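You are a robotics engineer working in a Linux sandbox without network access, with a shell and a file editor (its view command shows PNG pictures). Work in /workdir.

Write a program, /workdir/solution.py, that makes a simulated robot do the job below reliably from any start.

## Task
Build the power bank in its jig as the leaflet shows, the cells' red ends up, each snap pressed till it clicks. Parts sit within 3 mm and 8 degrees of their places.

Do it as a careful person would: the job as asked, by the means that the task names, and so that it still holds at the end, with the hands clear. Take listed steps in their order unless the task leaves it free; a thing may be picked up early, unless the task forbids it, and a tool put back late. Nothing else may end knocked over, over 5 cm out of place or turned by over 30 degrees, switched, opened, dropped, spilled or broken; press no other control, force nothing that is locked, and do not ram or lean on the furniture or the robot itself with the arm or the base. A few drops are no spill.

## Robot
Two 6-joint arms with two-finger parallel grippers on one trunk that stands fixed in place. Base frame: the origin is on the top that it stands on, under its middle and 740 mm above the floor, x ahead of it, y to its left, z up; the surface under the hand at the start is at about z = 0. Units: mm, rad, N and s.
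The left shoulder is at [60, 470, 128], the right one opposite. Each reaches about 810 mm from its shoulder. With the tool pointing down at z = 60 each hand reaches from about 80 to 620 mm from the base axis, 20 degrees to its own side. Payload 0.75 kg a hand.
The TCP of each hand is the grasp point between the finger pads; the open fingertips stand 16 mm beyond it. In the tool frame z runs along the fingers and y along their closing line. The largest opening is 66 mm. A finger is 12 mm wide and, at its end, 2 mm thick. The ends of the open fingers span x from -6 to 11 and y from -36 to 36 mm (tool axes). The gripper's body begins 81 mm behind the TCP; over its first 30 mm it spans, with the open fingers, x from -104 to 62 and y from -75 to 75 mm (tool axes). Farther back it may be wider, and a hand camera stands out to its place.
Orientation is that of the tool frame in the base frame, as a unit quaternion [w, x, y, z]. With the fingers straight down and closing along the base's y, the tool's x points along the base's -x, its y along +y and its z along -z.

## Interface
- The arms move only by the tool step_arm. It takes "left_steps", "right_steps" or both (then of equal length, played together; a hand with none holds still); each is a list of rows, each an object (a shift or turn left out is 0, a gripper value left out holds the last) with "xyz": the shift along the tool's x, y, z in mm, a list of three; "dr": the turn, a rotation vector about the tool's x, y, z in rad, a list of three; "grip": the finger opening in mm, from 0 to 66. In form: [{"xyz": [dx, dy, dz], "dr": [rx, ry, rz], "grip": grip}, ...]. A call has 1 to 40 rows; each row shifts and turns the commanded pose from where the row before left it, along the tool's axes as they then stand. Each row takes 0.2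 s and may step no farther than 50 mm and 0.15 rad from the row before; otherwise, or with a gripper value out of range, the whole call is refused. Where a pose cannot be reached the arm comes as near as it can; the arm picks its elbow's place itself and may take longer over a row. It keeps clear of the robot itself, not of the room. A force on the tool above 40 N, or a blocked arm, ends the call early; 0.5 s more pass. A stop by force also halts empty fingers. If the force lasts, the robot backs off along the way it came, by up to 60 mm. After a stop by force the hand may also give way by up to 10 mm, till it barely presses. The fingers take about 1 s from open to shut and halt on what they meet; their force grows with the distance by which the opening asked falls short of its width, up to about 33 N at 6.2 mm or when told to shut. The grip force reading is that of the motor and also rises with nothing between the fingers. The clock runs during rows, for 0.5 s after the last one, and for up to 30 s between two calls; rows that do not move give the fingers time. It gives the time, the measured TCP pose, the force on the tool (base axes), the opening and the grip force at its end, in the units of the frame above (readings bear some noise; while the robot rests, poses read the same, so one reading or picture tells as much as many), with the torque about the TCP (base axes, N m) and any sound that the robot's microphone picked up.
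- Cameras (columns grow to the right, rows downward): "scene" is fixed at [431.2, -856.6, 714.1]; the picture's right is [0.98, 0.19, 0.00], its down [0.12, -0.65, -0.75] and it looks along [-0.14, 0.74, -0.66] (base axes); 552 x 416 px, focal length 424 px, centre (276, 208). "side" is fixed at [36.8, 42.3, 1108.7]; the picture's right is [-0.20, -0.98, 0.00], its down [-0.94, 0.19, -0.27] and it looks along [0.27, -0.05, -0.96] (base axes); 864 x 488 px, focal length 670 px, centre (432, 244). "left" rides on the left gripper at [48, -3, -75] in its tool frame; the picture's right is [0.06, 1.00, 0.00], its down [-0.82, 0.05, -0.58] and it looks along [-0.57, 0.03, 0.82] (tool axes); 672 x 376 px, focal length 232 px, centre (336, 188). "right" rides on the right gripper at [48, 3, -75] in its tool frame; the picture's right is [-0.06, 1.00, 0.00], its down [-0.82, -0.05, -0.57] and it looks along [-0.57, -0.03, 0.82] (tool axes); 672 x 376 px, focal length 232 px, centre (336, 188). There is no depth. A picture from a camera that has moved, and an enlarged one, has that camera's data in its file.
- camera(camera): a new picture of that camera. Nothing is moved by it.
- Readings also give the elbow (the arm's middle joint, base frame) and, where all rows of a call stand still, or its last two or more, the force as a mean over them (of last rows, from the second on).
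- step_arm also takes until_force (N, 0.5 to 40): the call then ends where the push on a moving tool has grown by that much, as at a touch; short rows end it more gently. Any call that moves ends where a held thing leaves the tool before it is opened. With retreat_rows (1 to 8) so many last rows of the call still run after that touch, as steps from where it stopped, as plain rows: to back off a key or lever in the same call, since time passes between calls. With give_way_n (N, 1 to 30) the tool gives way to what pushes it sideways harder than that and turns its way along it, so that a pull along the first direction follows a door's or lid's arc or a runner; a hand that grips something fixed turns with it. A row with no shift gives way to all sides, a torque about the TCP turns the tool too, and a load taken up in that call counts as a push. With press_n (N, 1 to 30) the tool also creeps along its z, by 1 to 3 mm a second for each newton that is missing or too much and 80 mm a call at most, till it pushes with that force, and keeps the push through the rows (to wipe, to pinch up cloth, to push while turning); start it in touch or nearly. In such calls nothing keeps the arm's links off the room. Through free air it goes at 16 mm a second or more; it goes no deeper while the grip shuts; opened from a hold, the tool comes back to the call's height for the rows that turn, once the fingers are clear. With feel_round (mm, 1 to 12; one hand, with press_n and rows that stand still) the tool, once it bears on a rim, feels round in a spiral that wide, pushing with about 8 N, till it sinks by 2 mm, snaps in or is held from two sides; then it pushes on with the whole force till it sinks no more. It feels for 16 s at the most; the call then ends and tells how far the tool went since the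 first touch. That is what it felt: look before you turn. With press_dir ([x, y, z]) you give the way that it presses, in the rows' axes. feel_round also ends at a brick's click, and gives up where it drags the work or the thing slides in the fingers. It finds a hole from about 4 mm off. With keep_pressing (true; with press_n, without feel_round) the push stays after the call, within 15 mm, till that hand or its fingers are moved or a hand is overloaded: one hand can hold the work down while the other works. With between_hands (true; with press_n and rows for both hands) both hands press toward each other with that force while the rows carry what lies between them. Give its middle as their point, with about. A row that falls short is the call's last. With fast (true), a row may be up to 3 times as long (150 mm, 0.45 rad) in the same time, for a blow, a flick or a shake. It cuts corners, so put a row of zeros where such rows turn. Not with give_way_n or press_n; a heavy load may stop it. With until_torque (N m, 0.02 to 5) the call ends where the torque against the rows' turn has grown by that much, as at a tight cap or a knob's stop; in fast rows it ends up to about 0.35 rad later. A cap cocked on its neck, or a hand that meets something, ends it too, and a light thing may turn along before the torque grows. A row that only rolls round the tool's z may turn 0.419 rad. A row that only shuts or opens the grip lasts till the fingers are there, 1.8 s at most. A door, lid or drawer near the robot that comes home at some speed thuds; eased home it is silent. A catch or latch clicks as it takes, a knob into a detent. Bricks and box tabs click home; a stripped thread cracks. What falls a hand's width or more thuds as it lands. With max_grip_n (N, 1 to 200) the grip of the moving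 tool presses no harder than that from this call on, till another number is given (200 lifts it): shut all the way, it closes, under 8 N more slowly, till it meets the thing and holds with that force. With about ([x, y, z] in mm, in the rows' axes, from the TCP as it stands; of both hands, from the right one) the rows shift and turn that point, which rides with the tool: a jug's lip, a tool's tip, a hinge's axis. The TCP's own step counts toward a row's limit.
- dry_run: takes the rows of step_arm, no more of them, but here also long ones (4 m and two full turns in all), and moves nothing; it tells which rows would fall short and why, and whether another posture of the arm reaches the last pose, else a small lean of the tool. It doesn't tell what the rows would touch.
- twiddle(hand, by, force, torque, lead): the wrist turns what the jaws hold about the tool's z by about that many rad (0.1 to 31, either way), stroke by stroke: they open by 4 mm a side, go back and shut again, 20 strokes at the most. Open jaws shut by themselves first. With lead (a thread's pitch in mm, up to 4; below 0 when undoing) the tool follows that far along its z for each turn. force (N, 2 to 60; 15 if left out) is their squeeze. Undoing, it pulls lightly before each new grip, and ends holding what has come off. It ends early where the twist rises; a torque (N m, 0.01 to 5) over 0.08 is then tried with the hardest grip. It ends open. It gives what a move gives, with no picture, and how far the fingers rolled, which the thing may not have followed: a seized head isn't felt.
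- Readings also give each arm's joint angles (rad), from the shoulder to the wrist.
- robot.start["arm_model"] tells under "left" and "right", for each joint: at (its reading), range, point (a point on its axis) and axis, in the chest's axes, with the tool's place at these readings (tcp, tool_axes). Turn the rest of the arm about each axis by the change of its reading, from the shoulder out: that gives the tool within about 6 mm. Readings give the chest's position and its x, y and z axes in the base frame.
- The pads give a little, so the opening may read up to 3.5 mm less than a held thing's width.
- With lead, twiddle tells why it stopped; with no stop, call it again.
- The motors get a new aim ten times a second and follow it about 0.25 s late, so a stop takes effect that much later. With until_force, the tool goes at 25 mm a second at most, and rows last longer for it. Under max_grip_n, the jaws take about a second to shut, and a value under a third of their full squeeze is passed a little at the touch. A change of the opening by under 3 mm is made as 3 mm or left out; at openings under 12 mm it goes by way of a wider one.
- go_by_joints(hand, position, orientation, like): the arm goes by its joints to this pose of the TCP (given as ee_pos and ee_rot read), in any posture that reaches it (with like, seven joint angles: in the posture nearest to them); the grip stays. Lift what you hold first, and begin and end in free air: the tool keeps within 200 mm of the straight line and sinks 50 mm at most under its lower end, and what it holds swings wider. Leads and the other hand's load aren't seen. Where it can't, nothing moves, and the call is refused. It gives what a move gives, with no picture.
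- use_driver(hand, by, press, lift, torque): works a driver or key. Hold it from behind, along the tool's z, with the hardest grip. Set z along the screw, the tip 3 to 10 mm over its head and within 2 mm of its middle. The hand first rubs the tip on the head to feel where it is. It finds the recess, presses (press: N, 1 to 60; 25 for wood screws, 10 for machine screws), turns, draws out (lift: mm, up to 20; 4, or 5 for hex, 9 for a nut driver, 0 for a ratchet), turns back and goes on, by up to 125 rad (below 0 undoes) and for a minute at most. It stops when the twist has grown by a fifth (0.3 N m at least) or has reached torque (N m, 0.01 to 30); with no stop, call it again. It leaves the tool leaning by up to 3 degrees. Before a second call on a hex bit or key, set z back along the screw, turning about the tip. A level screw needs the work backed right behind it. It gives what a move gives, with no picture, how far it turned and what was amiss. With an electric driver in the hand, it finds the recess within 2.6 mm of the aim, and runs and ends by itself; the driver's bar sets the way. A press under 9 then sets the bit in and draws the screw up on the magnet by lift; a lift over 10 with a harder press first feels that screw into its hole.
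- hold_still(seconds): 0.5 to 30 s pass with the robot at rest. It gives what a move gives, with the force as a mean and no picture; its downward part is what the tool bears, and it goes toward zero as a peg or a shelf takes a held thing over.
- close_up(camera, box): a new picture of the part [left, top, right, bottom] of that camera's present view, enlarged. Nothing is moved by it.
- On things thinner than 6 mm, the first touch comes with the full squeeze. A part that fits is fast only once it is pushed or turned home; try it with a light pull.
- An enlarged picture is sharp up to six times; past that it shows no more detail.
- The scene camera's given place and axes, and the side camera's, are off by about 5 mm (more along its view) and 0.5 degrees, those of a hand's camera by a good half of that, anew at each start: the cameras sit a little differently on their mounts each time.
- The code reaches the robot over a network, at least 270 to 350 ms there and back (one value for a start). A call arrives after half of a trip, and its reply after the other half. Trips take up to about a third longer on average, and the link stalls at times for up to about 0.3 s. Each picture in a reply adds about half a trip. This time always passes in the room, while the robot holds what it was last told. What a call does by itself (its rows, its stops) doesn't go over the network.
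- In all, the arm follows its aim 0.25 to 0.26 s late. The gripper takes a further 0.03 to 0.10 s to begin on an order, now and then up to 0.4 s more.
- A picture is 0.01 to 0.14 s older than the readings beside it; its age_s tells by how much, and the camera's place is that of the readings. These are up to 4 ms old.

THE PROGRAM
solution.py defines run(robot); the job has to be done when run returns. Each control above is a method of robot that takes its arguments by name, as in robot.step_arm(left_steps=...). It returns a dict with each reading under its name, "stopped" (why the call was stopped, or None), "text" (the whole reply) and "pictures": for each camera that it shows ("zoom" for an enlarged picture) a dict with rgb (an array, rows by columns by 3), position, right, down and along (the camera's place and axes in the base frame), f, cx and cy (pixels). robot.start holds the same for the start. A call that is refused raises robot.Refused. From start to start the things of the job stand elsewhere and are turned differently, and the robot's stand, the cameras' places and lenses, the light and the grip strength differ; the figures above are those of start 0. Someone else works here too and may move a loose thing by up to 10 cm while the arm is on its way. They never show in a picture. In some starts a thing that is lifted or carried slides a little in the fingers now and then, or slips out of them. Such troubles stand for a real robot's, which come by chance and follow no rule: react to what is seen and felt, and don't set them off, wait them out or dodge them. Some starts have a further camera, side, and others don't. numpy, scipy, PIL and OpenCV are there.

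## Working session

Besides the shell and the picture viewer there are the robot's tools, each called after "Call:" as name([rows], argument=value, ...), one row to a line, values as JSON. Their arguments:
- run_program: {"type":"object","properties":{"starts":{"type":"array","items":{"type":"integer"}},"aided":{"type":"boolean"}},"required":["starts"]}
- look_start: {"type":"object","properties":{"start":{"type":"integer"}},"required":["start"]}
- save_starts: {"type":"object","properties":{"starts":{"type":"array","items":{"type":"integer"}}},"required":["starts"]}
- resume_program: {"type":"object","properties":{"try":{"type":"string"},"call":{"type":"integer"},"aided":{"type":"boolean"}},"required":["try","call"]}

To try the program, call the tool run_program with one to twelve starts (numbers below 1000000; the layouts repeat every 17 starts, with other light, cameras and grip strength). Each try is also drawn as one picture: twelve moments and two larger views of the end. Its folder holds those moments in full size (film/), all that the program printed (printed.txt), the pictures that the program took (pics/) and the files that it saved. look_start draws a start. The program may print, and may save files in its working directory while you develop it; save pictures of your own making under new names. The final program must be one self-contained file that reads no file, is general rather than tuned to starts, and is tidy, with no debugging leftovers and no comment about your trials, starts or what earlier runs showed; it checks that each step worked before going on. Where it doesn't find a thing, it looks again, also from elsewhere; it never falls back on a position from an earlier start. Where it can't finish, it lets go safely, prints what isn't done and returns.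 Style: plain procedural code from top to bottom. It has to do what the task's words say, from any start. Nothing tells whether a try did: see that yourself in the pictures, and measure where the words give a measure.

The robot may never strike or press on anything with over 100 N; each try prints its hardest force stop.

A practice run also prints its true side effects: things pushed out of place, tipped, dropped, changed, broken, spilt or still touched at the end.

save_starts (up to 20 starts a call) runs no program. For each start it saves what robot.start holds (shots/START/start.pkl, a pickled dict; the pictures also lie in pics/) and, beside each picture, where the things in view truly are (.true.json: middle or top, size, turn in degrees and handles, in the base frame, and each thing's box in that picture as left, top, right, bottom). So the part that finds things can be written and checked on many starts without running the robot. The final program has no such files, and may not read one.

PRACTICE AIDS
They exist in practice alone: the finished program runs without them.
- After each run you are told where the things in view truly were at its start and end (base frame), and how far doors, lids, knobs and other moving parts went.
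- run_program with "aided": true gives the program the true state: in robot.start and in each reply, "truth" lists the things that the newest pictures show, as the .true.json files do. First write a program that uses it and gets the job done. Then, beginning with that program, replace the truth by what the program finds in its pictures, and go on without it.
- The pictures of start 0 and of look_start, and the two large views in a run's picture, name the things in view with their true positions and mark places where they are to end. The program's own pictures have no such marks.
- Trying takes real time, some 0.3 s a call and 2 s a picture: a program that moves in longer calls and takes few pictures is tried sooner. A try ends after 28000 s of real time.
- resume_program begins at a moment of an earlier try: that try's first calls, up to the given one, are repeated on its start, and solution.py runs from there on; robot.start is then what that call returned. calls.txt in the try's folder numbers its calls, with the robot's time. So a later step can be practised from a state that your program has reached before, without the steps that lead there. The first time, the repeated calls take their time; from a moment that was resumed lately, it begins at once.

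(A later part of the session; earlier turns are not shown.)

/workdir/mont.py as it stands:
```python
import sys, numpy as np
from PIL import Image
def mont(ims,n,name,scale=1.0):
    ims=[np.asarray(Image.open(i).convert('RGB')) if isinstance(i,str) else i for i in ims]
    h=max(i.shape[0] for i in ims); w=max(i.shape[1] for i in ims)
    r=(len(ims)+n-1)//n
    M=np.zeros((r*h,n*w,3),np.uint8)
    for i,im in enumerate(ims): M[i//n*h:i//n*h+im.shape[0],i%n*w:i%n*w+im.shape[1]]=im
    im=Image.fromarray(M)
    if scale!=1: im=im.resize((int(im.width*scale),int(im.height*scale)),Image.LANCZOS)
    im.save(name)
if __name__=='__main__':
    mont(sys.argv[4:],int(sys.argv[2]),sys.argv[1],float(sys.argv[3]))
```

```bash
cd /workdir; mkdir -p dev
cat > dev/base.py <<'E'
import numpy as np, pickle, math, time
from scipy.spatial.transform import Rotation as Rot
def q2R(q): return Rot.from_quat([q[1],q[2],q[3],q[0]]).as_matrix()
def R2q(R):
    q=Rot.from_matrix(R).as_quat(); return [float(q[3]),float(q[0]),float(q[1]),float(q[2])]
def rv(v): return Rot.from_rotvec(v).as_matrix()
def lg(R): return Rot.from_matrix(R).as_rotvec()
def T(R=None,p=(0,0,0)):
    M=np.eye(4)
    if R is not None: M[:3,:3]=R
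    M[:3,3]=p; return M
def inv(M):
    return T(M[:3,:3].T,-M[:3,:3].T@M[:3,3])
DOWN=np.diag([-1.,1,-1])
def Rz(a): return rv([0,0,a])
def Rx(a): return rv([a,0,0])
def Ry(a): return rv([0,a,0])
D=math.pi/180
class Log:
    def __init__(s,robot):
        s.robot=robot; s.start=robot.start; s.Refused=robot.Refused; s.log=[('start',{},s.strip(robot.start))]; s.tag=None
    def strip(s,r):
        r=dict(r); r['pictures']={k:{a:b for a,b in v.items() if a!='rgb'} for k,v in r.get('pictures',{}).items()}; r['tag']=getattr(s,'tag',None); r['wall']=time.time(); return r
    def __getattr__(s,n):
        def f(**k):
            r=getattr(s.robot,n)(**k); s.log.append((n,k,s.strip(r))); return r
        return f
    def save(s): pickle.dump(s.log,open('log.pkl','wb'))
def pose(r,h): return T(q2R(r[h+'_ee_rot']),r[h+'_ee_pos'])
def rows_to(A,B,step=35,turn=0.12,n=None):
    w=lg(A[:3,:3].T@B[:3,:3]); d=B[:3,3]-A[:3,3]
    n=n or max(1,math.ceil(np.linalg.norm(d)/step),math.ceil(np.linalg.norm(w)/turn))
    return [{"xyz":((A[:3,:3]@rv(w*i/n)).T@d/n).tolist(),"dr":(w/n).tolist()} for i in range(n)]
class Arm:
    def __init__(s,robot,h): s.r=robot; s.h=h; s.cmd=pose(robot.start,h); s.last=robot.start
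    def go(s,B,still=1,grip=None,step=35,**k):
        rows=rows_to(s.cmd,B,step)+[{} for _ in range(still)]
        if grip is not None: rows[0]['grip']=grip
        s.last=s.r.step_arm(**{s.h+'_steps':rows},**k); s.cmd=B.copy(); return s.last
    def pose(s): return pose(s.last,s.h)
E
cat > solution.py <<'E'
import sys; sys.path.insert(0,'/workdir/dev')
from base import *
def run(robot):
    robot=Log(robot)
    L=Arm(robot,'left');R=Arm(robot,'right')
    L.go(T(DOWN,[250,400,300]))
    R.go(T(DOWN,[290,-10,150]))
    robot.tag='steps'
    for ax in range(3):
        for sg,n in((1,12),(-1,24),(1,12)):
            for i in range(n):
                B=R.cmd.copy();B[ax,3]+=sg*1.0;R.go(B,still=0)
    robot.tag='hold'
    for i in range(3): robot.hold_still(seconds=3)
    robot.tag='pics'
    R.go(T(DOWN,[290,-10,100])); robot.camera(camera='right'); robot.close_up(camera='right',box=[168,0,504,188])
    R.go(T(DOWN,[330,-10,100]),grip=18,still=5); robot.camera(camera='right'); robot.close_up(camera='right',box=[224,110,448,236])
    R.go(T(DOWN,[330,-10,100]),grip=0,still=5); robot.camera(camera='right')
    robot.save()
E
```

```text
(no output)
```

Call:
run_program(starts=[4])

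```text
start 4: the program crashed; ended at 175 s after 157 calls; force stops 0; side effects: none; picture: runs/004_start4/film.png
truly, at the start (base frame, mm): round cell middle [533.0, 247.0, 33.0], turned 94.0 degrees; round cell middle [536.0, 142.0, 33.0], turned 83.0 degrees; round cell middle [515.0, 49.0, 33.0], turned 69.0 degrees; round cell middle [227.0, 65.0, 33.0], turned -158.0 degrees; round cell middle [397.0, 401.0, 33.0], turned 155.0 degrees; round cell middle [469.0, 46.0, 33.0], turned -148.0 degrees; round cell middle [198.0, 415.0, 33.0], turned -167.0 degrees; round cell middle [168.0, 118.0, 33.0], turned -162.0 degrees; lower cell spacer middle [487.0, -46.0, 13.0], turned 72.0 degrees; upper cell spacer middle [456.0, 299.0, 11.0], turned -5.0 degrees; contact plate middle [352.0, -144.0, 14.0], turned -86.0 degrees; charging circuit middle [401.0, 53.0, 8.0], turned 100.0 degrees; charge display middle [275.0, -118.0, 18.0], turned -86.0 degrees; torch emitter middle [279.0, -167.0, 18.0], turned -86.0 degrees; blue sleeve middle [503.0, -224.0, 28.0], turned 6.0 degrees; top cap middle [188.0, -254.0, 8.0], turned -109.0 degrees
truly, at the end (base frame, mm): round cell middle [533.0, 247.0, 33.0], turned 94.0 degrees; round cell middle [536.0, 142.0, 33.0], turned 83.0 degrees; round cell middle [515.0, 49.0, 33.0], turned 69.0 degrees; round cell middle [227.0, 65.0, 33.0], turned -158.0 degrees; round cell middle [397.0, 401.0, 33.0], turned 155.0 degrees; round cell middle [469.0, 46.0, 33.0], turned -148.0 degrees; round cell middle [198.0, 415.0, 33.0], turned -167.0 degrees; round cell middle [168.0, 118.0, 33.0], turned -162.0 degrees; lower cell spacer middle [487.0, -46.0, 13.0], turned 72.0 degrees; upper cell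 spacer middle [456.0, 299.0, 11.0], turned -5.0 degrees; contact plate middle [352.0, -144.0, 14.0], turned -86.0 degrees; charging circuit middle [401.0, 53.0, 8.0], turned 100.0 degrees; charge display middle [275.0, -118.0, 18.0], turned -86.0 degrees; torch emitter middle [279.0, -167.0, 18.0], turned -86.0 degrees; blue sleeve middle [503.0, -224.0, 28.0], turned 6.0 degrees; top cap middle [188.0, -254.0, 8.0], turned -109.0 degrees
Traceback (most recent call last):
  File "solution.py", line 19, in run
    robot.save()
    ~~~~~~~~~~^^
  File "/workdir/dev/base.py", line 28, in save
    def save(s): pickle.dump(s.log,open('log.pkl','wb'))
                 ~~~~~~~~~~~^^^^^^^^^^^^^^^^^^^^^^^^^^^^
AttributeError: Can't get local object 'Log.__getattr__.<locals>.f'
```

```bash
cd /workdir; ls runs; ls runs/*/ | tail -12
```

```text
002_start4
003_start4
004_start4
pics
printed.txt
solution.py

runs/004_start4/:
calls.txt
film
film.png
log.pkl
pics
printed.txt
solution.py
```

```bash
cd /workdir; sed -i "s/s.robot=robot; s.start=robot.start;/s.tag=None; s.robot=robot; s.start=robot.start;/" dev/base.py
cat > solution.py <<'E'
import sys; sys.path.insert(0,'/workdir/dev')
from base import *
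def run(robot):
    robot=Log(robot)
    try: main(robot)
    finally: robot.save()
def main(robot):
    L=Arm(robot,'left');R=Arm(robot,'right')
    L.go(T(DOWN,[250,400,300]))
    R.go(T(DOWN,[290,-10,150]))
    robot.tag='steps'
    for ax in range(3):
        for sg,n in((1,10),(-1,20),(1,10)):
            for i in range(n):
                B=R.cmd.copy();B[ax,3]+=sg*1.0;R.go(B,still=0)
    robot.tag='hold'
    for i in range(3): robot.hold_still(seconds=3)
    robot.tag='pics'
    R.go(T(DOWN,[290,-10,100])); robot.camera(camera='right'); robot.close_up(camera='right',box=[168,0,504,188])
E
```

```text
(no output)
```

Call:
run_program(starts=[4], aided=true)

```text
start 4: the program ran to its end; ended at 145 s after 128 calls; force stops 0; side effects: none; picture: runs/005_start4/film.png
truly, at the start (base frame, mm): round cell middle [533.0, 247.0, 33.0], turned 94.0 degrees; round cell middle [536.0, 142.0, 33.0], turned 83.0 degrees; round cell middle [515.0, 49.0, 33.0], turned 69.0 degrees; round cell middle [227.0, 65.0, 33.0], turned -158.0 degrees; round cell middle [397.0, 401.0, 33.0], turned 155.0 degrees; round cell middle [469.0, 46.0, 33.0], turned -148.0 degrees; round cell middle [198.0, 415.0, 33.0], turned -167.0 degrees; round cell middle [168.0, 118.0, 33.0], turned -162.0 degrees; lower cell spacer middle [487.0, -46.0, 13.0], turned 72.0 degrees; upper cell spacer middle [456.0, 299.0, 11.0], turned -5.0 degrees; contact plate middle [352.0, -144.0, 14.0], turned -86.0 degrees; charging circuit middle [401.0, 53.0, 8.0], turned 100.0 degrees; charge display middle [275.0, -118.0, 18.0], turned -86.0 degrees; torch emitter middle [279.0, -167.0, 18.0], turned -86.0 degrees; blue sleeve middle [503.0, -224.0, 28.0], turned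 6.0 degrees; top cap middle [188.0, -254.0, 8.0], turned -109.0 degrees
truly, at the end (base frame, mm): round cell middle [533.0, 247.0, 33.0], turned 94.0 degrees; round cell middle [536.0, 142.0, 33.0], turned 83.0 degrees; round cell middle [515.0, 49.0, 33.0], turned 69.0 degrees; round cell middle [227.0, 65.0, 33.0], turned -158.0 degrees; round cell middle [397.0, 401.0, 33.0], turned 155.0 degrees; round cell middle [469.0, 46.0, 33.0], turned -148.0 degrees; round cell middle [198.0, 415.0, 33.0], turned -167.0 degrees; round cell middle [168.0, 118.0, 33.0], turned -162.0 degrees; lower cell spacer middle [487.0, -46.0, 13.0], turned 72.0 degrees; upper cell spacer middle [456.0, 299.0, 11.0], turned -5.0 degrees; contact plate middle [352.0, -144.0, 14.0], turned -86.0 degrees; charging circuit middle [401.0, 53.0, 8.0], turned 100.0 degrees; charge display middle [275.0, -118.0, 18.0], turned -86.0 degrees; torch emitter middle [279.0, -167.0, 18.0], turned -86.0 degrees; blue sleeve middle [503.0, -224.0, 28.0], turned 6.0 degrees; top cap middle [188.0, -254.0, 8.0], turned -109.0 degrees
```

```bash
cd /workdir; python3 -c "
import sys; sys.path.insert(0,'dev')
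from base import *
np.set_printoptions(precision=2,suppress=True,linewidth=200)
L=pickle.load(open('runs/005_start4/log.pkl','rb'))
cmd=pose(L[0][2],'right')
for i,(n,k,r) in enumerate(L):
    for row in k.get('right_steps',[]):
        cmd=cmd@T(rv(row.get('dr',[0,0,0])),row.get('xyz',[0,0,0]))
    if 'right_ee_pos' in r and (i%2==0 or i>120): 
        P=pose(r,'right');print(i,r['t'],cmd[:3,3],P[:3,3]-cmd[:3,3],lg(P[:3,:3]@cmd[:3,:3].T)/D,r['right_force'])
"; python3 mont.py view/a.png 2 1 runs/004_start4/pics/1*.png
```

```text
0 0.0 [289.6 -13.6 212.8] [0. 0. 0.] [0. 0. 0.] [-0.2, 0.4, -0.2]
2 3.2 [290. -10. 150.] [  2.    0.4 -13.2] [-1.49  0.57  0.11] [6.5, 12.8, 2.4]
4 5.3 [292. -10. 150.] [ -0.1   0.4 -12.6] [-1.38  0.46  0.11] [2.5, 6.4, -0.8]
6 7.4 [294. -10. 150.] [ -0.6  -0.2 -11.3] [-1.26  0.46  0.  ] [-1.8, -2.6, -4.5]
8 9.7 [296. -10. 150.] [ -1.3  -0.5 -10.2] [-1.26  0.34  0.  ] [-0.7, -1.9, -3.0]
10 11.8 [298. -10. 150.] [-0.9 -0.1 -5.9] [-0.69  0.23  0.  ] [-1.6, -4.6, -3.8]
12 13.9 [300. -10. 150.] [-1.1  0.  -4.9] [-0.57  0.11  0.  ] [-2.3, -5.5, -3.6]
14 16.0 [298. -10. 150.] [ 0.9 -0.1 -3.2] [-0.46  0.11  0.  ] [-2.5, -6.0, -3.4]
16 18.1 [296. -10. 150.] [ 2.   0.3 -3.2] [-0.46  0.11  0.11] [3.9, 7.7, 2.6]
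18 20.2 [294. -10. 150.] [ 1.7  0.2 -4.9] [-0.8   0.23  0.11] [5.8, 9.8, 3.0]
20 22.4 [292. -10. 150.] [ 2.  -0.5 -8. ] [-1.15  0.46  0.11] [6.0, 10.0, 2.6]
22 24.5 [290. -10. 150.] [  1.3  -0.4 -10.4] [-1.26  0.46  0.11] [6.3, 12.4, 2.4]
24 26.7 [288. -10. 150.] [  1.4  -0.5 -12. ] [-1.49  0.57  0.23] [5.8, 11.2, 1.8]
26 28.9 [286. -10. 150.] [  1.    0.6 -11.2] [-1.38  0.57  0.23] [6.9, 12.5, 1.5]
28 31.0 [284. -10. 150.] [  2.1   0.2 -10.6] [-1.38  0.57  0.23] [4.9, 9.6, 1.5]
30 33.0 [282. -10. 150.] [  1.    1.2 -10.8] [-1.38  0.46  0.23] [7.3, 12.1, 2.3]
32 35.4 [280. -10. 150.] [  1.2   0.9 -11.1] [-1.49  0.46  0.23] [6.0, 12.2, 1.8]
34 37.5 [282. -10. 150.] [ -0.9   0.9 -10.9] [-1.38  0.46  0.23] [5.5, 9.6, 2.3]
36 39.6 [284. -10. 150.] [ -2.3   0.6 -10.6] [-1.38  0.46  0.11] [2.7, 5.6, -0.6]
38 41.8 [286. -10. 150.] [-2.1 -0.1 -9.4] [-1.26  0.46  0.  ] [-0.6, -0.5, -2.8]
40 43.9 [288. -10. 150.] [-2.4  0.4 -7.3] [-0.92  0.34  0.  ] [-3.7, -5.1, -4.1]
42 46.0 [290. -10. 150.] [-2.3  0.4 -3.9] [-0.57  0.11  0.  ] [-2.5, -4.6, -3.9]
44 48.1 [290.  -8. 150.] [-1.2 -1.  -1.6] [-0.34  0.    0.  ] [-3.3, -6.9, -3.9]
46 50.4 [290.  -6. 150.] [ 0.  -1.2  2.4] [ 0.23 -0.23  0.  ] [-4.0, -9.8, -3.1]
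48 52.5 [290.  -4. 150.] [ 0.9 -0.3  5.3] [ 0.46 -0.46  0.  ] [-6.2, -11.6, -3.6]
50 54.6 [290.  -2. 150.] [ 0.7 -1.1  5.5] [ 0.46 -0.34  0.11] [-5.2, -10.9, -3.6]
52 56.7 [290.  -0. 150.] [ 0.3 -1.2  6.1] [ 0.34 -0.34  0.11] [-5.0, -11.2, -3.9]
54 58.8 [290.  -2. 150.] [0.3 1.  6.1] [ 0.34 -0.34  0.23] [-0.7, 0.1, 1.5]
56 60.9 [290.  -4. 150.] [-0.4  1.3  1.2] [-0.11 -0.11  0.11] [3.4, 6.8, 2.4]
58 63.0 [290.  -6. 150.] [-1.4  0.5 -6.9] [-0.92  0.34  0.11] [4.8, 9.3, 3.2]
60 65.2 [290.  -8. 150.] [ -1.1   0.4 -10.7] [-1.26  0.46  0.  ] [5.9, 13.8, 2.5]
62 67.3 [290. -10. 150.] [  0.4   0.7 -11.8] [-1.38  0.57  0.  ] [5.8, 13.0, 2.4]
64 69.4 [290. -12. 150.] [ -0.3   1.1 -11.9] [-1.26  0.57  0.  ] [5.3, 12.1, 1.7]
66 71.5 [290. -14. 150.] [  0.1   0.9 -11.8] [-1.26  0.57  0.  ] [6.0, 13.0, 2.1]
68 73.7 [290. -16. 150.] [ -0.1   1.3 -12.4] [-1.26  0.57  0.  ] [6.9, 11.8, 2.2]
70 75.8 [290. -18. 150.] [ -0.4   1.4 -11.4] [-1.26  0.57 -0.11] [5.9, 11.8, 1.5]
72 77.9 [290. -20. 150.] [ -0.6   1.2 -11.8] [-1.26  0.57 -0.11] [5.3, 12.0, 1.3]
74 80.2 [290. -18. 150.] [ -0.1  -1.1 -11.3] [-1.26  0.57 -0.11] [-1.3, -0.8, -3.5]
76 82.3 [290. -16. 150.] [ 0.8 -1.1 -5.7] [-0.57  0.34 -0.11] [-2.4, -4.9, -4.0]
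78 84.4 [290. -14. 150.] [ 0.8 -1.4 -2.4] [-0.34  0.11  0.  ] [-3.3, -6.7, -4.6]
80 86.5 [290. -12. 150.] [ 1.  -1.   2.8] [ 0.23 -0.23  0.11] [-4.2, -9.3, -4.7]
82 88.7 [290. -10. 150.] [ 0.2 -1.   5.5] [ 0.46 -0.34  0.11] [-5.1, -10.9, -3.0]
84 90.8 [290. -10. 152.] [ 0.5 -1.   4. ] [ 0.46 -0.34  0.11] [-4.8, -9.8, -4.0]
86 92.9 [290. -10. 154.] [ 0.1 -1.2  3.1] [ 0.46 -0.34  0.11] [-4.7, -8.2, -3.4]
88 95.0 [290. -10. 156.] [-0.1 -0.8  3.7] [ 0.46 -0.34  0.11] [-5.3, -10.1, -4.0]
90 97.1 [290. -10. 158.] [ 0.  -1.2  3.1] [ 0.46 -0.23  0.11] [-5.7, -9.8, -3.9]
92 99.2 [290. -10. 160.] [ 0.1 -0.9  3.4] [ 0.46 -0.23  0.11] [-4.7, -9.7, -4.7]
94 101.3 [290. -10. 158.] [ 0.2 -0.7  5.6] [ 0.46 -0.34  0.11] [-2.0, -4.8, -0.1]
96 103.4 [290. -10. 156.] [ 0.5 -0.3  6.6] [ 0.46 -0.34  0.11] [2.0, 2.4, 3.5]
98 105.5 [290. -10. 154.] [ 0.3 -0.3  6.3] [ 0.46 -0.34  0.11] [1.0, 2.3, 2.9]
100 107.6 [290. -10. 152.] [-0.2 -0.3  5.6] [ 0.34 -0.23  0.11] [1.2, 1.4, 2.3]
102 109.7 [290. -10. 150.] [-0.2 -0.5  5.1] [ 0.34 -0.23  0.11] [2.0, 3.6, 3.8]
104 111.8 [290. -10. 148.] [ 0.3 -0.1  6.3] [ 0.34 -0.34  0.11] [2.0, 4.0, 2.5]
106 113.9 [290. -10. 146.] [0.6 0.7 6.8] [ 0.57 -0.34  0.11] [1.8, 2.9, 3.8]
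108 116.0 [290. -10. 144.] [0.4 0.4 6.4] [ 0.46 -0.23  0.11] [1.8, 3.1, 3.9]
110 118.1 [290. -10. 142.] [0.7 0.5 6.8] [ 0.46 -0.23  0.11] [2.0, 3.2, 2.5]
112 120.2 [290. -10. 140.] [0.8 0.9 6.4] [ 0.46 -0.23  0.11] [1.0, 2.1, 3.5]
114 122.3 [290. -10. 142.] [0.6 0.5 3.8] [ 0.46 -0.23  0.11] [-2.7, -6.1, -2.1]
116 124.5 [290. -10. 144.] [0.1 0.  1.9] [ 0.23 -0.23  0.11] [-3.3, -9.1, -2.7]
118 126.6 [290. -10. 146.] [-0.3 -0.7  0.1] [ 0.   -0.11  0.11] [-4.0, -8.5, -3.2]
120 128.8 [290. -10. 148.] [ 0.1 -0.2  0.6] [ 0.23 -0.11  0.11] [-3.7, -6.9, -3.6]
121 129.9 [290. -10. 149.] [-0.1 -0.3  0.5] [ 0.11 -0.11  0.11] [-5.0, -9.6, -3.2]
122 130.9 [290. -10. 150.] [ 0.2 -0.3  0.2] [ 0.11 -0.11  0.11] [-4.4, -8.4, -4.6]
123 134.7 [290. -10. 150.] [ 0.1 -0.2  0.9] [ 0.11 -0.11  0.11] [-2.0, -5.4, -3.0]
124 138.6 [290. -10. 150.] [0.1 0.  1.2] [ 0.23 -0.11  0.11] [-1.1, -4.4, -1.3]
125 142.4 [290. -10. 150.] [0.1 0.1 1.4] [ 0.23 -0.11  0.11] [-1.2, -2.4, -0.5]
126 143.9 [290. -10. 100.] [0.3 0.  9.2] [ 0.69 -0.46  0.11] [0.9, 2.4, 2.8]
```

View /workdir/view/a.png

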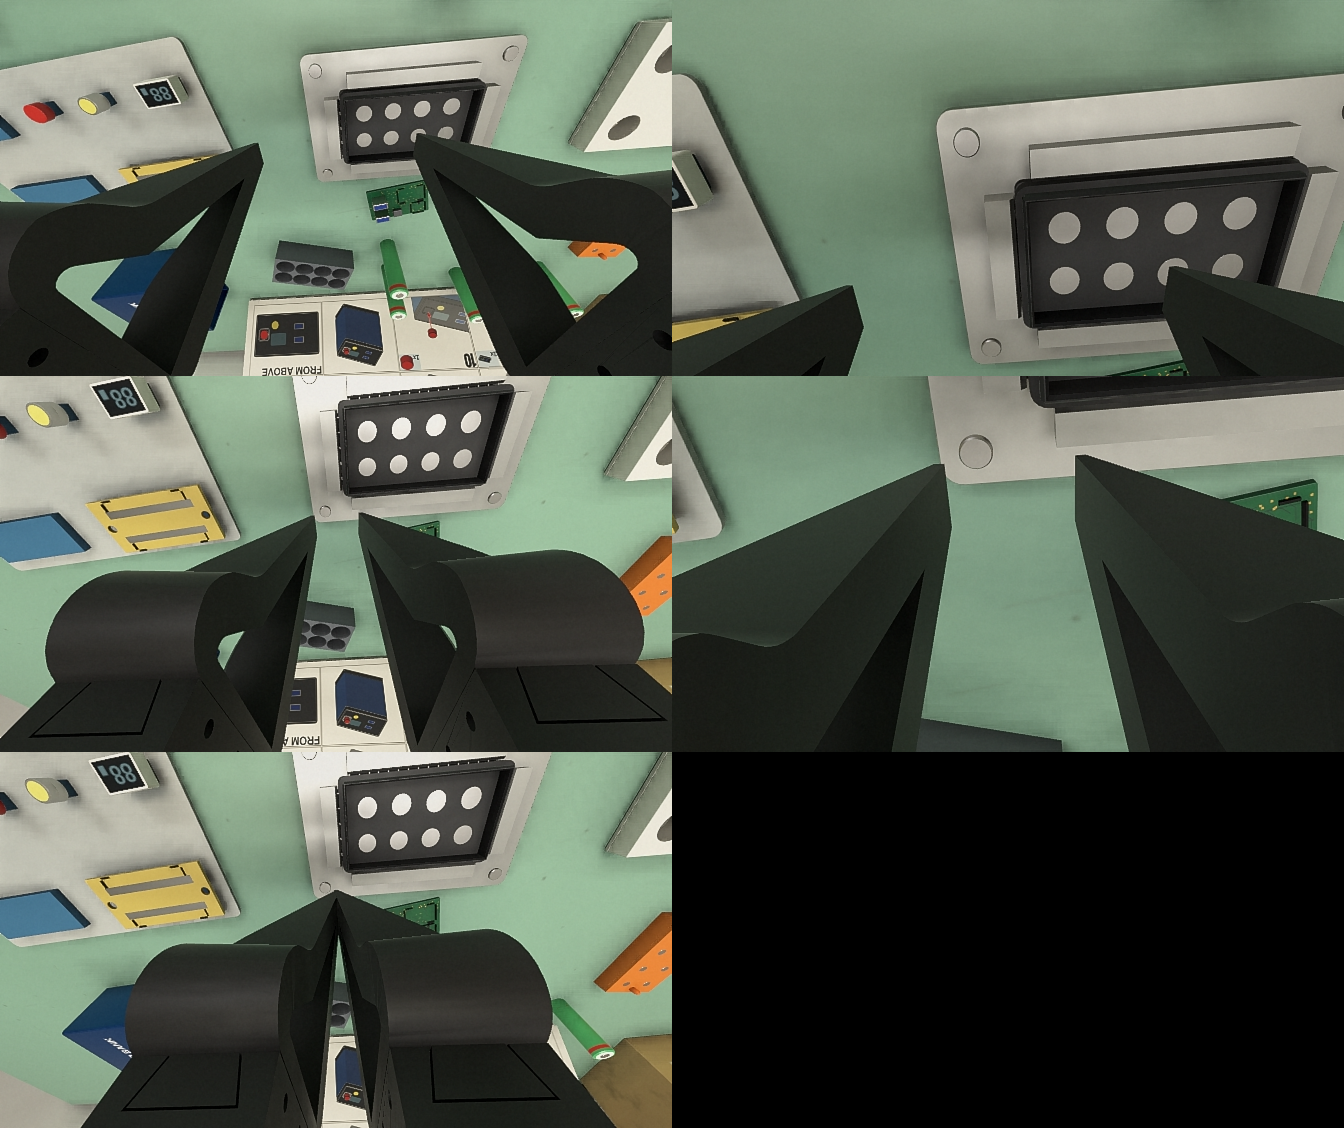

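```bash
cd /workdir; cat >> dev/base.py <<'E'
IDX=[0,1,3,4,5,6]
class Kin:
    def __init__(s,start,h):
        m=start['arm_model'][h]; C=T(np.array(start['chest axes']).T,start['chest position']); C=T(None,[0,0,128.])
        s.q0=np.array(m['at'])[IDX]; s.ax=np.array(m['axis'])[IDX]; s.ax/=np.linalg.norm(s.ax,axis=1)[:,None]
        s.pt=np.array(m['point'])[IDX]+C[:3,3]; s.rng=np.array(m['range'])[IDX]
        s.M=C@T(Rot.from_matrix(np.array(m['tool_axes']).T).as_matrix(),m['tcp'])
    def fk(s,q,jac=False):
        A=np.eye(4); ax=[];pt=[]
        for a,p,d in zip(s.ax,s.pt,q-s.q0):
            ax.append(A[:3,:3]@a); pt.append(A[:3,:3]@p+A[:3,3])
            R=rv(a*d); A=A@T(R,p-R@p)
        A=A@s.M
        if not jac: return A
        ax=np.array(ax);pt=np.array(pt)
        return A,np.vstack([np.cross(ax,A[:3,3]-pt).T,ax.T])
    def ik(s,B,q):
        q=np.array(q,float)
        for i in range(50):
            A,J=s.fk(q,True); e=np.r_[B[:3,3]-A[:3,3],lg(B[:3,:3]@A[:3,:3].T)]
            d=np.linalg.solve(J,e); m=abs(d).max(); q+=d*min(1,0.3/max(m,1e-9))
            if m<1e-6:break
        return q
def joints(r,h): return np.array(r[h+'_joint angles'])[IDX]
E
python3 -c "
import sys; sys.path.insert(0,'dev')
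from base import *
import matplotlib
" 2>&1 | tail -1
python3 -c "
import sys; sys.path.insert(0,'dev')
from base import *
np.set_printoptions(precision=1,suppress=True,linewidth=200)
L=pickle.load(open('runs/005_start4/log.pkl','rb'))
K=Kin(L[0][2],'right')
cmd=pose(L[0][2],'right')
qp=None
for i,(n,k,r) in enumerate(L):
    for row in k.get('right_steps',[]):
        cmd=cmd@T(rv(row.get('dr',[0,0,0])),row.get('xyz',[0,0,0]))
    if 'right_ee_pos' in r and (i%3==0 or i>121): 
        P=pose(r,'right');q=joints(r,'right');qc=K.ik(cmd,q); qm=K.ik(P,q)
        if i==3:q00=qc
        print(i,(qc-(q00 if i>2 else qc))*1000,(q-qc)*1000,(qm-q)*1000,K.fk(q)[:3,3]-P[:3,3])
"
```

```text
ModuleNotFoundError: No module named 'matplotlib'
0 [0. 0. 0. 0. 0. 0.] [-0.   2.1 -5.8  0.2  2.4  0.8] [ 0.  -2.1  5.8 -0.2 -2.4 -0.8] [0.2 0.4 0.6]
3 [0. 0. 0. 0. 0. 0.] [-0.4 28.2 -5.6 -2.7  3.4 -1.6] [ 0.9  0.3  0.1 -1.8  0.5  0.1] [0.2 0.  0.2]
6 [ -5.2   6.3 -10.9  -0.    4.6  -5.2] [ 0.8 19.8  3.3 -2.7  0.8  1.6] [ 1.1 -0.5  1.1 -0.1 -1.4  0.4] [ 0.5 -0.3  0.1]
9 [-10.4  12.8 -22.   -0.    9.2 -10.4] [ 3.  13.3  2.5 -2.7  1.1  3.7] [ 0.2  0.3 -1.6  0.8  1.3 -0.6] [ 0.2 -0.2 -0.3]
12 [-15.5  19.4 -33.5  -0.   14.1 -15.5] [ 3.1  4.7  6.9 -2.7 -1.7  3.9] [-0.1  1.7 -1.7 -0.1 -0.2 -1. ] [-0.3 -0.3  0.4]
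15 [-10.4  12.8 -22.   -0.    9.2 -10.4] [ -2.   11.3 -10.5  -2.7   6.1  -1.3] [-0.6 -0.2  1.4  0.8 -0.  -1.4] [-0.   0.3  0.3]
18 [ -5.2   6.3 -10.9  -0.    4.6  -5.2] [ -0.2  17.8 -14.7  -2.7   9.8  -3.4] [-1.5 -0.2  0.6 -0.1  0.9 -0.3] [-0.6  0.6  0.1]
21 [-0. -0.  0.  0. -0. -0.] [-2.4 23.2 -5.6 -2.7  5.4 -4.6] [ 0.4 -0.6  0.6 -0.1  0.3  0.6] [ 0.3  0.1 -0.1]
24 [ 5.2 -6.2 10.6  0.  -4.4  5.2] [-2.6 27.4 -6.2 -2.7  6.8 -4.8] [ 0.8 -0.9  0.9  0.  -0.3 -1. ] [ 0.4 -0.1 -0.2]
27 [ 10.5 -12.3  21.    0.   -8.7  10.5] [ -0.9  28.4 -11.6  -2.7  11.1  -5.1] [-1.  -1.1  0.8  1.1 -1.8 -0.8] [-0.4 -0.  -0.3]
30 [ 15.7 -18.2  31.2   0.  -12.9  15.7] [ -0.1  30.4 -15.7  -2.7  11.3  -3.4] [ 0.7 -0.4  0.5 -0.5 -1.  -0.1] [ 0.2 -0.2 -0. ]
33 [ 17.5 -20.2  34.5   0.  -14.3  17.5] [  1.1  29.3 -11.1  -2.7   9.7  -1.1] [ 1.  -1.1 -0.3 -1.3  0.4 -0.8] [ 0.2 -0.1 -0.7]
36 [ 12.2 -14.3  24.4   0.  -10.2  12.2] [ 4.4 21.4 -1.  -2.7  5.5  4.2] [ 1.4 -0.4  0.5 -0.5 -1.  -0.3] [ 0.5 -0.4 -0. ]
39 [ 7.  -8.2 14.1  0.  -5.9  7. ] [ 4.6 13.4  8.3 -2.7  1.3  3.4] [-1.   2.3 -4.7  0.2  2.7  0.3] [-0.6 -0.2 -0.2]
42 [ 1.7 -2.1  3.6  0.  -1.5  1.7] [ 4.9  7.2  0.8 -2.7  1.9  3.6] [ 0.5 -1.3  2.1  0.1 -0.8  1.7] [ 0.4  0.1 -0.1]
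45 [  4.3  10.5 -18.1   0.    7.6   4.3] [ 0.3 -5.4  3.5 -2.7 -0.2  1. ] [ 0.7  0.7 -2.9  0.   0.6 -0.1] [ 0.1 -0.6 -0.5]
48 [  6.9  23.4 -40.4   0.   17.    6.9] [-0.3 -7.3 -4.2 -2.7  0.4 -1.5] [-0.1 -1.6  1.9 -0.9  0.   1. ] [-0.   0.5 -0.3]
51 [  9.4  36.6 -63.4   0.   26.7   9.5] [ -0.8 -12.5   3.8  -2.7  -2.3  -4.1] [-0.7  0.1  0.1  0.9  1.   0.5] [-0.1  0.3  0.1]
54 [  8.6  32.2 -55.6   0.   23.4   8.6] [  1.   -2.  -15.   -2.7   8.   -1.2] [ 0.4  0.6 -2.9 -0.   3.3 -1.5] [ 0.2  0.  -0.5]
57 [  6.   19.1 -32.9   0.   13.8   6.1] [ 3.6 11.1 -9.7 -2.7  7.6  1.3] [-0.1 -0.5  0.1  1.9 -2.3  0.1] [ 0.1 -0.5 -0.2]
60 [  3.5   6.3 -10.8   0.    4.5   3.5] [ 3.1 21.9 -1.8 -2.7  3.9  1.9] [ 0.1 -1.   1.6  0.1 -1.3  1.3] [ 0.1  0.  -0. ]
63 [ 0.9 -6.2 10.7  0.  -4.4  0.9] [ 1.7 25.4 -8.2 -0.7  6.8  1.5] [-0.6 -0.4  3.1 -0.2 -2.5 -0.4] [-0.3  0.3  0.7]
66 [ -1.8 -18.4  31.5  -0.  -13.1  -1.8] [ 1.4 27.6 -8.1 -0.7  4.5  2.2] [-0.4 -1.4  2.8 -0.2 -1.2 -1.2] [-0.1  0.4  0.1]
69 [ -4.4 -30.4  51.8  -0.  -21.4  -4.4] [ 2.  28.6 -7.4 -0.7  2.8  2.8] [-0.7  0.2 -1.1 -0.3  1.1  0.6] [-0.4  0.2 -0.2]
72 [ -7.1 -42.1  71.7  -0.  -29.5  -7.1] [ 2.7 26.3 -6.2 -0.7  3.9  3.5] [-0.2 -0.4  1.9 -0.3 -1.3  1. ] [-0.1  0.2  0.4]
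75 [ -4.4 -30.4  51.8  -0.  -21.4  -4.4] [-1.  12.6  6.6 -0.7 -3.2 -0.2] [-0.2  2.4 -2.1 -0.3  3.5  1. ] [-0.1  0.3  0.6]
78 [ -1.8 -18.4  31.5  -0.  -13.1  -1.8] [-2.6  0.6  7.9 -0.7 -2.5 -2.8] [ 0.4  1.1 -2.7 -0.2  1.9  0.6] [ 0.  -0.2 -0.3]
81 [ 0.9 -6.2 10.7  0.  -4.4  0.9] [ -1.3 -11.6   2.8  -0.7  -0.2  -4.5] [ 0.5  0.1 -1.3 -1.   0.5  1.7] [-0.  -0.2 -0.4]
84 [ 1.7 -1.9 -3.3  0.   5.3  1.7] [ -0.1 -11.9   5.8  -0.7  -2.9  -3.4] [-0.9  0.   1.3 -1.1 -2.1  0.3] [-0.7  0.1  0.4]
87 [  1.7  -1.6 -13.9   0.   15.5   1.7] [ -0.1 -12.2   4.3  -0.7  -1.1  -3.4] [ 0.3  0.1  1.5 -1.1 -2.4  1.5] [-0.1 -0.1  0.5]
90 [  1.7  -1.1 -24.8   0.   25.9   1.8] [ -0.1 -10.7   8.2  -0.7  -4.5  -3.4] [-0.9 -2.2  3.7  0.7 -3.4  0.3] [-0.2  0.2 -0. ]
93 [  1.7  -0.9 -28.4   0.   29.4   1.8] [ -0.1 -10.9   2.8  -0.7   0.   -3.4] [-0.7  0.2  0.2  0.7 -1.3  0.5] [-0.3 -0.1  0.2]
96 [  1.7  -1.5 -17.5   0.   19.    1.8] [-0.1 -9.4 -6.1 -0.7  5.4 -3.4] [-0.3  1.1 -1.7 -1.1  0.8  0.9] [-0.4 -0.   0.1]
99 [ 1.7 -1.8 -6.8  0.   8.7  1.7] [-0.1 -9.  -5.7 -0.7  5.7 -3.4] [ 0.3  0.1  1.6 -1.1 -2.5  1.5] [-0.1 -0.2  0.6]
102 [ 1.7 -2.1  3.6  0.  -1.5  1.7] [-0.1 -6.8 -4.2 -0.7  4.9 -3.4] [ 0.4 -2.   2.1 -0.2 -1.2  1.6] [ 0.2  0.1 -0.4]
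105 [  1.7  -2.2  13.7   0.  -11.6   1.7] [ -0.1  -6.7 -12.3  -0.7   9.9  -3.3] [-0.2  0.2  0.  -0.2  1.6  1. ] [0.  0.4 0.1]
108 [  1.7  -2.1  23.7  -0.  -21.5   1.7] [ -0.1  -6.7 -12.3  -0.7   7.9  -3.3] [-0.2  1.   0.7  0.7  0.4  1. ] [0.1 0.2 0.7]
111 [  1.7  -2.   33.4  -0.  -31.4   1.7] [-0.1 -4.9 -9.9 -0.7  5.8 -3.3] [-0.5  0.8 -2.3  0.7  1.7  0.7] [-0.2 -0.1 -0.3]
114 [  1.7  -2.   30.2  -0.  -28.1   1.7] [-0.1 -4.8 -4.7 -0.7  0.5 -3.3] [-0.5 -0.2  0.7  0.7 -0.4  0.7] [-0.1  0.1  0.1]
117 [  1.7  -2.2  20.4  -0.  -18.2   1.7] [-0.1 -4.7  3.  -0.7 -2.4 -1.3] [ 0.4  0.8  0.3 -0.2  0.3 -0.4] [0.2 0.  0.5]
120 [ 1.7 -2.2 10.4  0.  -8.2  1.7] [-0.1 -2.7  5.  -0.7 -3.4 -1.3] [-0.2 -2.   1.   0.7 -2.4 -1. ] [-0.1 -0.2 -0.7]
122 [ 1.7 -2.1  3.6  0.  -1.5  1.7] [-0.1 -2.8  4.8 -0.7 -3.1 -1.4] [-0.1 -0.5  0.1 -0.2 -1.2 -0.9] [-0.2 -0.1 -0.2]
123 [ 1.7 -2.1  3.6  0.  -1.5  1.7] [-0.1 -2.8  2.8 -0.7 -2.1 -1.4] [ 0.1 -0.3 -0.6 -0.2  0.3 -0.7] [ 0.  -0.1 -0.3]
124 [ 1.7 -2.1  3.6  0.  -1.5  1.7] [-0.1 -2.8  0.8 -0.7 -2.1 -1.4] [-0.  -1.1  1.8  0.7 -1.1 -0.8] [ 0.2  0.1 -0. ]
125 [ 1.7 -2.1  3.6  0.  -1.5  1.7] [-0.1 -2.8 -1.2 -0.7 -0.1 -1.4] [ 0.  -0.7  2.4  0.7 -2.1 -0.7] [ 0.2 -0.   0.4]
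126 [   1.7   12.3  146.     0.  -158.3    1.6] [ -0.1 -16.2  -3.6  -0.7   6.7  -1.2] [ 0.3  0.   0.5 -1.1 -1.8 -0.4] [-0.2 -0.2  0.2]
```

```bash
cd /workdir; cat >> dev/base.py <<'E'
def campose(p): return T(np.array([p['right'],p['down'],p['along']]).T,p['position'])
def proj(p,X,C=None):
    C=campose(p) if C is None else C
    Y=(np.asarray(X,float)-C[:3,3])@C[:3,:3]
    return Y[...,:2]/Y[...,2:]*p['f']+[p['cx'],p['cy']]
def zoom_at(robot,cam,p,X,rad,C=None,size=None):
    C=campose(p) if C is None else C
    W,H=2*p['cx'],2*p['cy']
    u=proj(p,X,C); d=((np.asarray(X,float)-C[:3,3])@C[:3,:3])[2]
    h=min(max(rad*p['f']/d,H/12),H/2); w=h*W/H
    u=np.clip(u,[w,h],[W-w,H-h])
    return robot.close_up(camera=cam,box=[int(round(u[0]-w)),int(round(u[1]-h)),int(round(u[0]+w)),int(round(u[1]+h))])
def hand_eye(start,h): return inv(pose(start,h))@campose(start['pictures'][h])
E
cat > solution.py <<'E'
import sys; sys.path.insert(0,'/workdir/dev')
from base import *
def run(robot):
    robot=Log(robot)
    try: main(robot)
    finally: robot.save()
def main(robot):
    st=robot.start
    A={h:Arm(robot,h) for h in('left','right')}
    HE={h:hand_eye(st,h) for h in A}
    park={'left':T(DOWN,[200,400,300]),'right':T(DOWN,[200,-400,300])}
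    for h in A: A[h].go(park[h])
    th={t['name']:t for t in st['truth']['things']} if isinstance(st['truth'],dict) else {t['name']:t for t in st['truth']}
    th['knob']={'centre':[282,-212,16],'size':[13,13,7]}
    th['round cell']={'centre':[227,65,33],'size':[60,13,7]}
    th['jig']={'centre':[283,15,10],'size':[130,13,7]}
    th['rack']={'centre':[283,250,10],'size':[130,13,7]}
    for n,t in th.items():
        robot.tag=('side',n); zoom_at(robot,'side',st['pictures']['side'],t['centre'],t['size'][0]*.7)
    def view(h,X,height,yaw,tilt,ahead,rad):
        R=Rz(yaw)@Ry(-tilt)@DOWN
        cam=np.array(X,float)+Rz(yaw)@np.array([-ahead,0,0])+[0,0,height]
        B=T(R,cam-R@HE[h][:3,3])
        A[h].go(B,still=3)
        zoom_at(robot,h,st['pictures'][h],X,rad,A[h].pose()@HE[h])
    for n,t in th.items():
        h='left' if t['centre'][1]>200 else 'right'
        if h=='left': A['right'].go(park['right'])
        for k,(yaw,tilt,ahead,hh) in enumerate([(0,0,25,190),((50 if h=='right' else -50)*D,15*D,130,190)]):
            robot.tag=('hand',n,k)
            view(h,t['centre'],hh,yaw,tilt,ahead,t['size'][0]*.65+8)
        if h=='left': A['left'].go(park['left'])
    rng=np.random.default_rng(0)
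    for h in ('right','left'):
        for o in A: A[o].go(park[o])
        for i in range(30):
            robot.tag=('cal',h,i)
            view(h,th['jig']['centre']+rng.uniform(-1,1,3)*[0,40,0],rng.uniform(185,260),rng.uniform(-110,110)*D,rng.uniform(-10,20)*D,rng.uniform(30,70),65)
E
```

```text
(no output)
```

Call:
run_program(starts=[4], aided=true)

```text
start 4: the program ran to its end; ended at 336 s after 190 calls; force stops 0; side effects: none; picture: runs/006_start4/film.png
truly, at the start (base frame, mm): round cell middle [533.0, 247.0, 33.0], turned 94.0 degrees; round cell middle [536.0, 142.0, 33.0], turned 83.0 degrees; round cell middle [515.0, 49.0, 33.0], turned 69.0 degrees; round cell middle [227.0, 65.0, 33.0], turned -158.0 degrees; round cell middle [397.0, 401.0, 33.0], turned 155.0 degrees; round cell middle [469.0, 46.0, 33.0], turned -148.0 degrees; round cell middle [198.0, 415.0, 33.0], turned -167.0 degrees; round cell middle [168.0, 118.0, 33.0], turned -162.0 degrees; lower cell spacer middle [487.0, -46.0, 13.0], turned 72.0 degrees; upper cell spacer middle [456.0, 299.0, 11.0], turned -5.0 degrees; contact plate middle [352.0, -144.0, 14.0], turned -86.0 degrees; charging circuit middle [401.0, 53.0, 8.0], turned 100.0 degrees; charge display middle [275.0, -118.0, 18.0], turned -86.0 degrees; torch emitter middle [279.0, -167.0, 18.0], turned -86.0 degrees; blue sleeve middle [503.0, -224.0, 28.0], turned 6.0 degrees; top cap middle [188.0, -254.0, 8.0], turned -109.0 degrees
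truly, at the end (base frame, mm): round cell middle [533.0, 247.0, 33.0], turned 94.0 degrees; round cell middle [536.0, 142.0, 33.0], turned 83.0 degrees; round cell middle [515.0, 49.0, 33.0], turned 69.0 degrees; round cell middle [227.0, 65.0, 33.0], turned -158.0 degrees; round cell middle [397.0, 401.0, 33.0], turned 155.0 degrees; round cell middle [469.0, 46.0, 33.0], turned -148.0 degrees; round cell middle [198.0, 415.0, 33.0], turned -167.0 degrees; round cell middle [168.0, 118.0, 33.0], turned -162.0 degrees; lower cell spacer middle [487.0, -46.0, 13.0], turned 72.0 degrees; upper cell spacer middle [456.0, 299.0, 11.0], turned -5.0 degrees; contact plate middle [352.0, -144.0, 14.0], turned -86.0 degrees; charging circuit middle [401.0, 53.0, 8.0], turned 100.0 degrees; charge display middle [275.0, -118.0, 18.0], turned -86.0 degrees; torch emitter middle [279.0, -167.0, 18.0], turned -86.0 degrees; blue sleeve middle [503.0, -224.0, 28.0], turned 6.0 degrees; top cap middle [188.0, -254.0, 8.0], turned -109.0 degrees
```

```bash
cd /workdir; cat > dev/runs.py <<'E'
import pickle,glob,json,os,numpy as np
from PIL import Image
def load(n):
    d=glob.glob(f'/workdir/runs/{n:03d}_*')[0]
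    return d,pickle.load(open(d+'/log.pkl','rb'))
def pic(d,i,name=None):
    f=glob.glob(f'{d}/pics/{i:03d}_{name or "*"}.png')[0]
    p=json.load(open(f[:-4]+'.json')); p={k:(np.array(v) if isinstance(v,list) else v) for k,v in p.items()}
    p['rgb']=np.asarray(Image.open(f).convert('RGB')); return p
E
python3 -c "
import sys; sys.path.insert(0,'dev')
from runs import *; from mont import mont
d,L=load(6)
print([(i,r['tag']) for i,(n,k,r) in enumerate(L) if n=='close_up' and r['tag'][0]!='cal'])
print([r['stopped'] for n,k,r in L if r['stopped']])
mont([pic(d,i)['rgb'] for i,(n,k,r) in enumerate(L) if n=='close_up' and r['tag'][0]=='hand'][:12],3,'view/a.png',0.85)
mont([pic(d,i)['rgb'] for i,(n,k,r) in enumerate(L) if n=='close_up' and r['tag'][0]=='hand'][12:],3,'view/b.png',0.85)
"
```

```text
[(3, ('side', 'round cell')), (4, ('side', 'lower cell spacer')), (5, ('side', 'upper cell spacer')), (6, ('side', 'contact plate')), (7, ('side', 'charging circuit')), (8, ('side', 'charge display')), (9, ('side', 'torch emitter')), (10, ('side', 'blue sleeve')), (11, ('side', 'top cap')), (12, ('side', 'knob')), (13, ('side', 'jig')), (14, ('side', 'rack')), (16, ('hand', 'round cell', 0)), (18, ('hand', 'round cell', 1)), (20, ('hand', 'lower cell spacer', 0)), (22, ('hand', 'lower cell spacer', 1)), (25, ('hand', 'upper cell spacer', 0)), (27, ('hand', 'upper cell spacer', 1)), (30, ('hand', 'contact plate', 0)), (32, ('hand', 'contact plate', 1)), (34, ('hand', 'charging circuit', 0)), (36, ('hand', 'charging circuit', 1)), (38, ('hand', 'charge display', 0)), (40, ('hand', 'charge display', 1)), (42, ('hand', 'torch emitter', 0)), (44, ('hand', 'torch emitter', 1)), (46, ('hand', 'blue sleeve', 0)), (48, ('hand', 'blue sleeve', 1)), (50, ('hand', 'top cap', 0)), (52, ('hand',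 'top cap', 1)), (54, ('hand', 'knob', 0)), (56, ('hand', 'knob', 1)), (58, ('hand', 'jig', 0)), (60, ('hand', 'jig', 1)), (63, ('hand', 'rack', 0)), (65, ('hand', 'rack', 1))]
[]Traceback (most recent call last):
  File "<string>", line 7, in <module>
    mont([pic(d,i)['rgb'] for i,(n,k,r) in enumerate(L) if n=='close_up' and r['tag'][0]=='hand'][:12],3,'view/a.png',0.85)
          ~~~^^^^^
  File "/workdir/dev/runs.py", line 7, in pic
    f=glob.glob(f'{d}/pics/{i:03d}_{name or "*"}.png')[0]
      ~~~~~~~~~~~~~~~~~~~~~~~~~~~~~~~~~~~~~~~~~~~~~~~~^^^
IndexError: list index out of range
```

```bash
cd /workdir; ls runs/006_start4/pics/*.png | xargs -n1 basename | tr '\n' ' '; cat runs/006_start4/printed.txt | head
```

```text
000_left.png 000_right.png 000_scene.png 000_side.png 004_zoom.png 005_zoom.png 006_zoom.png 007_zoom.png 008_zoom.png 009_zoom.png 010_zoom.png 011_zoom.png 012_zoom.png 013_zoom.png 014_zoom.png 016_zoom.png 019_zoom.png 021_zoom.png 024_zoom.png 026_zoom.png 030_zoom.png 033_zoom.png 037_zoom.png 039_zoom.png 042_zoom.png 044_zoom.png 047_zoom.png 049_zoom.png 052_zoom.png 054_zoom.png 057_zoom.png 059_zoom.png 062_zoom.png 064_zoom.png 067_zoom.png 069_zoom.png 072_zoom.png 074_zoom.png 078_zoom.png 081_zoom.png 087_zoom.png 090_zoom.png 092_zoom.png 095_zoom.png 097_zoom.png 100_zoom.png 102_zoom.png 104_zoom.png 107_zoom.png 109_zoom.png 112_zoom.png 114_zoom.png 116_zoom.png 119_zoom.png 121_zoom.png 123_zoom.png 125_zoom.png 128_zoom.png 130_zoom.png 132_zoom.png 134_zoom.png 136_zoom.png 139_zoom.png 141_zoom.png 143_zoom.png 145_zoom.png 147_zoom.png 149_zoom.png 152_zoom.png 154_zoom.png 159_zoom.png 161_zoom.png 163_zoom.png 165_zoom.png 168_zoom.png 170_zoom.png 172_zoom.png 174_zoom.png 177_zoom.png 179_zoom.png 181_zoom.png 184_zoom.png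 186_zoom.png 188_zoom.png 190_zoom.png 193_zoom.png 195_zoom.png 197_zoom.png 199_zoom.png 202_zoom.png 204_zoom.png 206_zoom.png 208_zoom.png 211_zoom.png 213_zoom.png 215_zoom.png 217_zoom.png 220_zoom.png 222_zoom.png 224_zoom.png 
```

```bash
cd /workdir; df -h . | tail -1; free -g | head -2; cat > dev/runs.py <<'E'
import pickle,glob,json,os,numpy as np,sys
from PIL import Image
sys.path.insert(0,'/workdir')
from mont import mont
FILES={}
def load(n):
    d=glob.glob(f'/workdir/runs/{n:03d}_*')[0]
    L=pickle.load(open(d+'/log.pkl','rb'))
    fs=sorted(glob.glob(d+'/pics/*.png'),key=lambda f:int(os.path.basename(f).split('_')[0]))
    fs=[f for f in fs if int(os.path.basename(f).split('_')[0])>0]
    idx=[i for i,(n,k,r) in enumerate(L) if i>0 and r['pictures']]
    if len(fs)!=len(idx): print('picture count differs',len(fs),len(idx))
    FILES[d]=dict(zip(idx[::-1],fs[::-1]))
    return d,L
def picf(f):
    p=json.load(open(f[:-4]+'.json')); p={k:(np.array(v) if isinstance(v,list) else v) for k,v in p.items()}
    p['rgb']=np.asarray(Image.open(f).convert('RGB')); return p
def pic(d,i): return picf(FILES[d][i])
E
python3 -c "
import sys; sys.path.insert(0,'dev')
from runs import *
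d,L=load(6)
mont([pic(d,i)['rgb'] for i,(n,k,r) in enumerate(L) if n=='close_up' and r['tag'][0]=='hand'][:12],3,'view/a.png',0.85)
mont([pic(d,i)['rgb'] for i,(n,k,r) in enumerate(L) if n=='close_up' and r['tag'][0]=='hand'][12:],3,'view/b.png',0.85)
"
```

```text
/dev/vda        252G  1.5G   80G   2% /
               total        used        free      shared  buff/cache   available
Mem:               3           0           3           0           0           3
```

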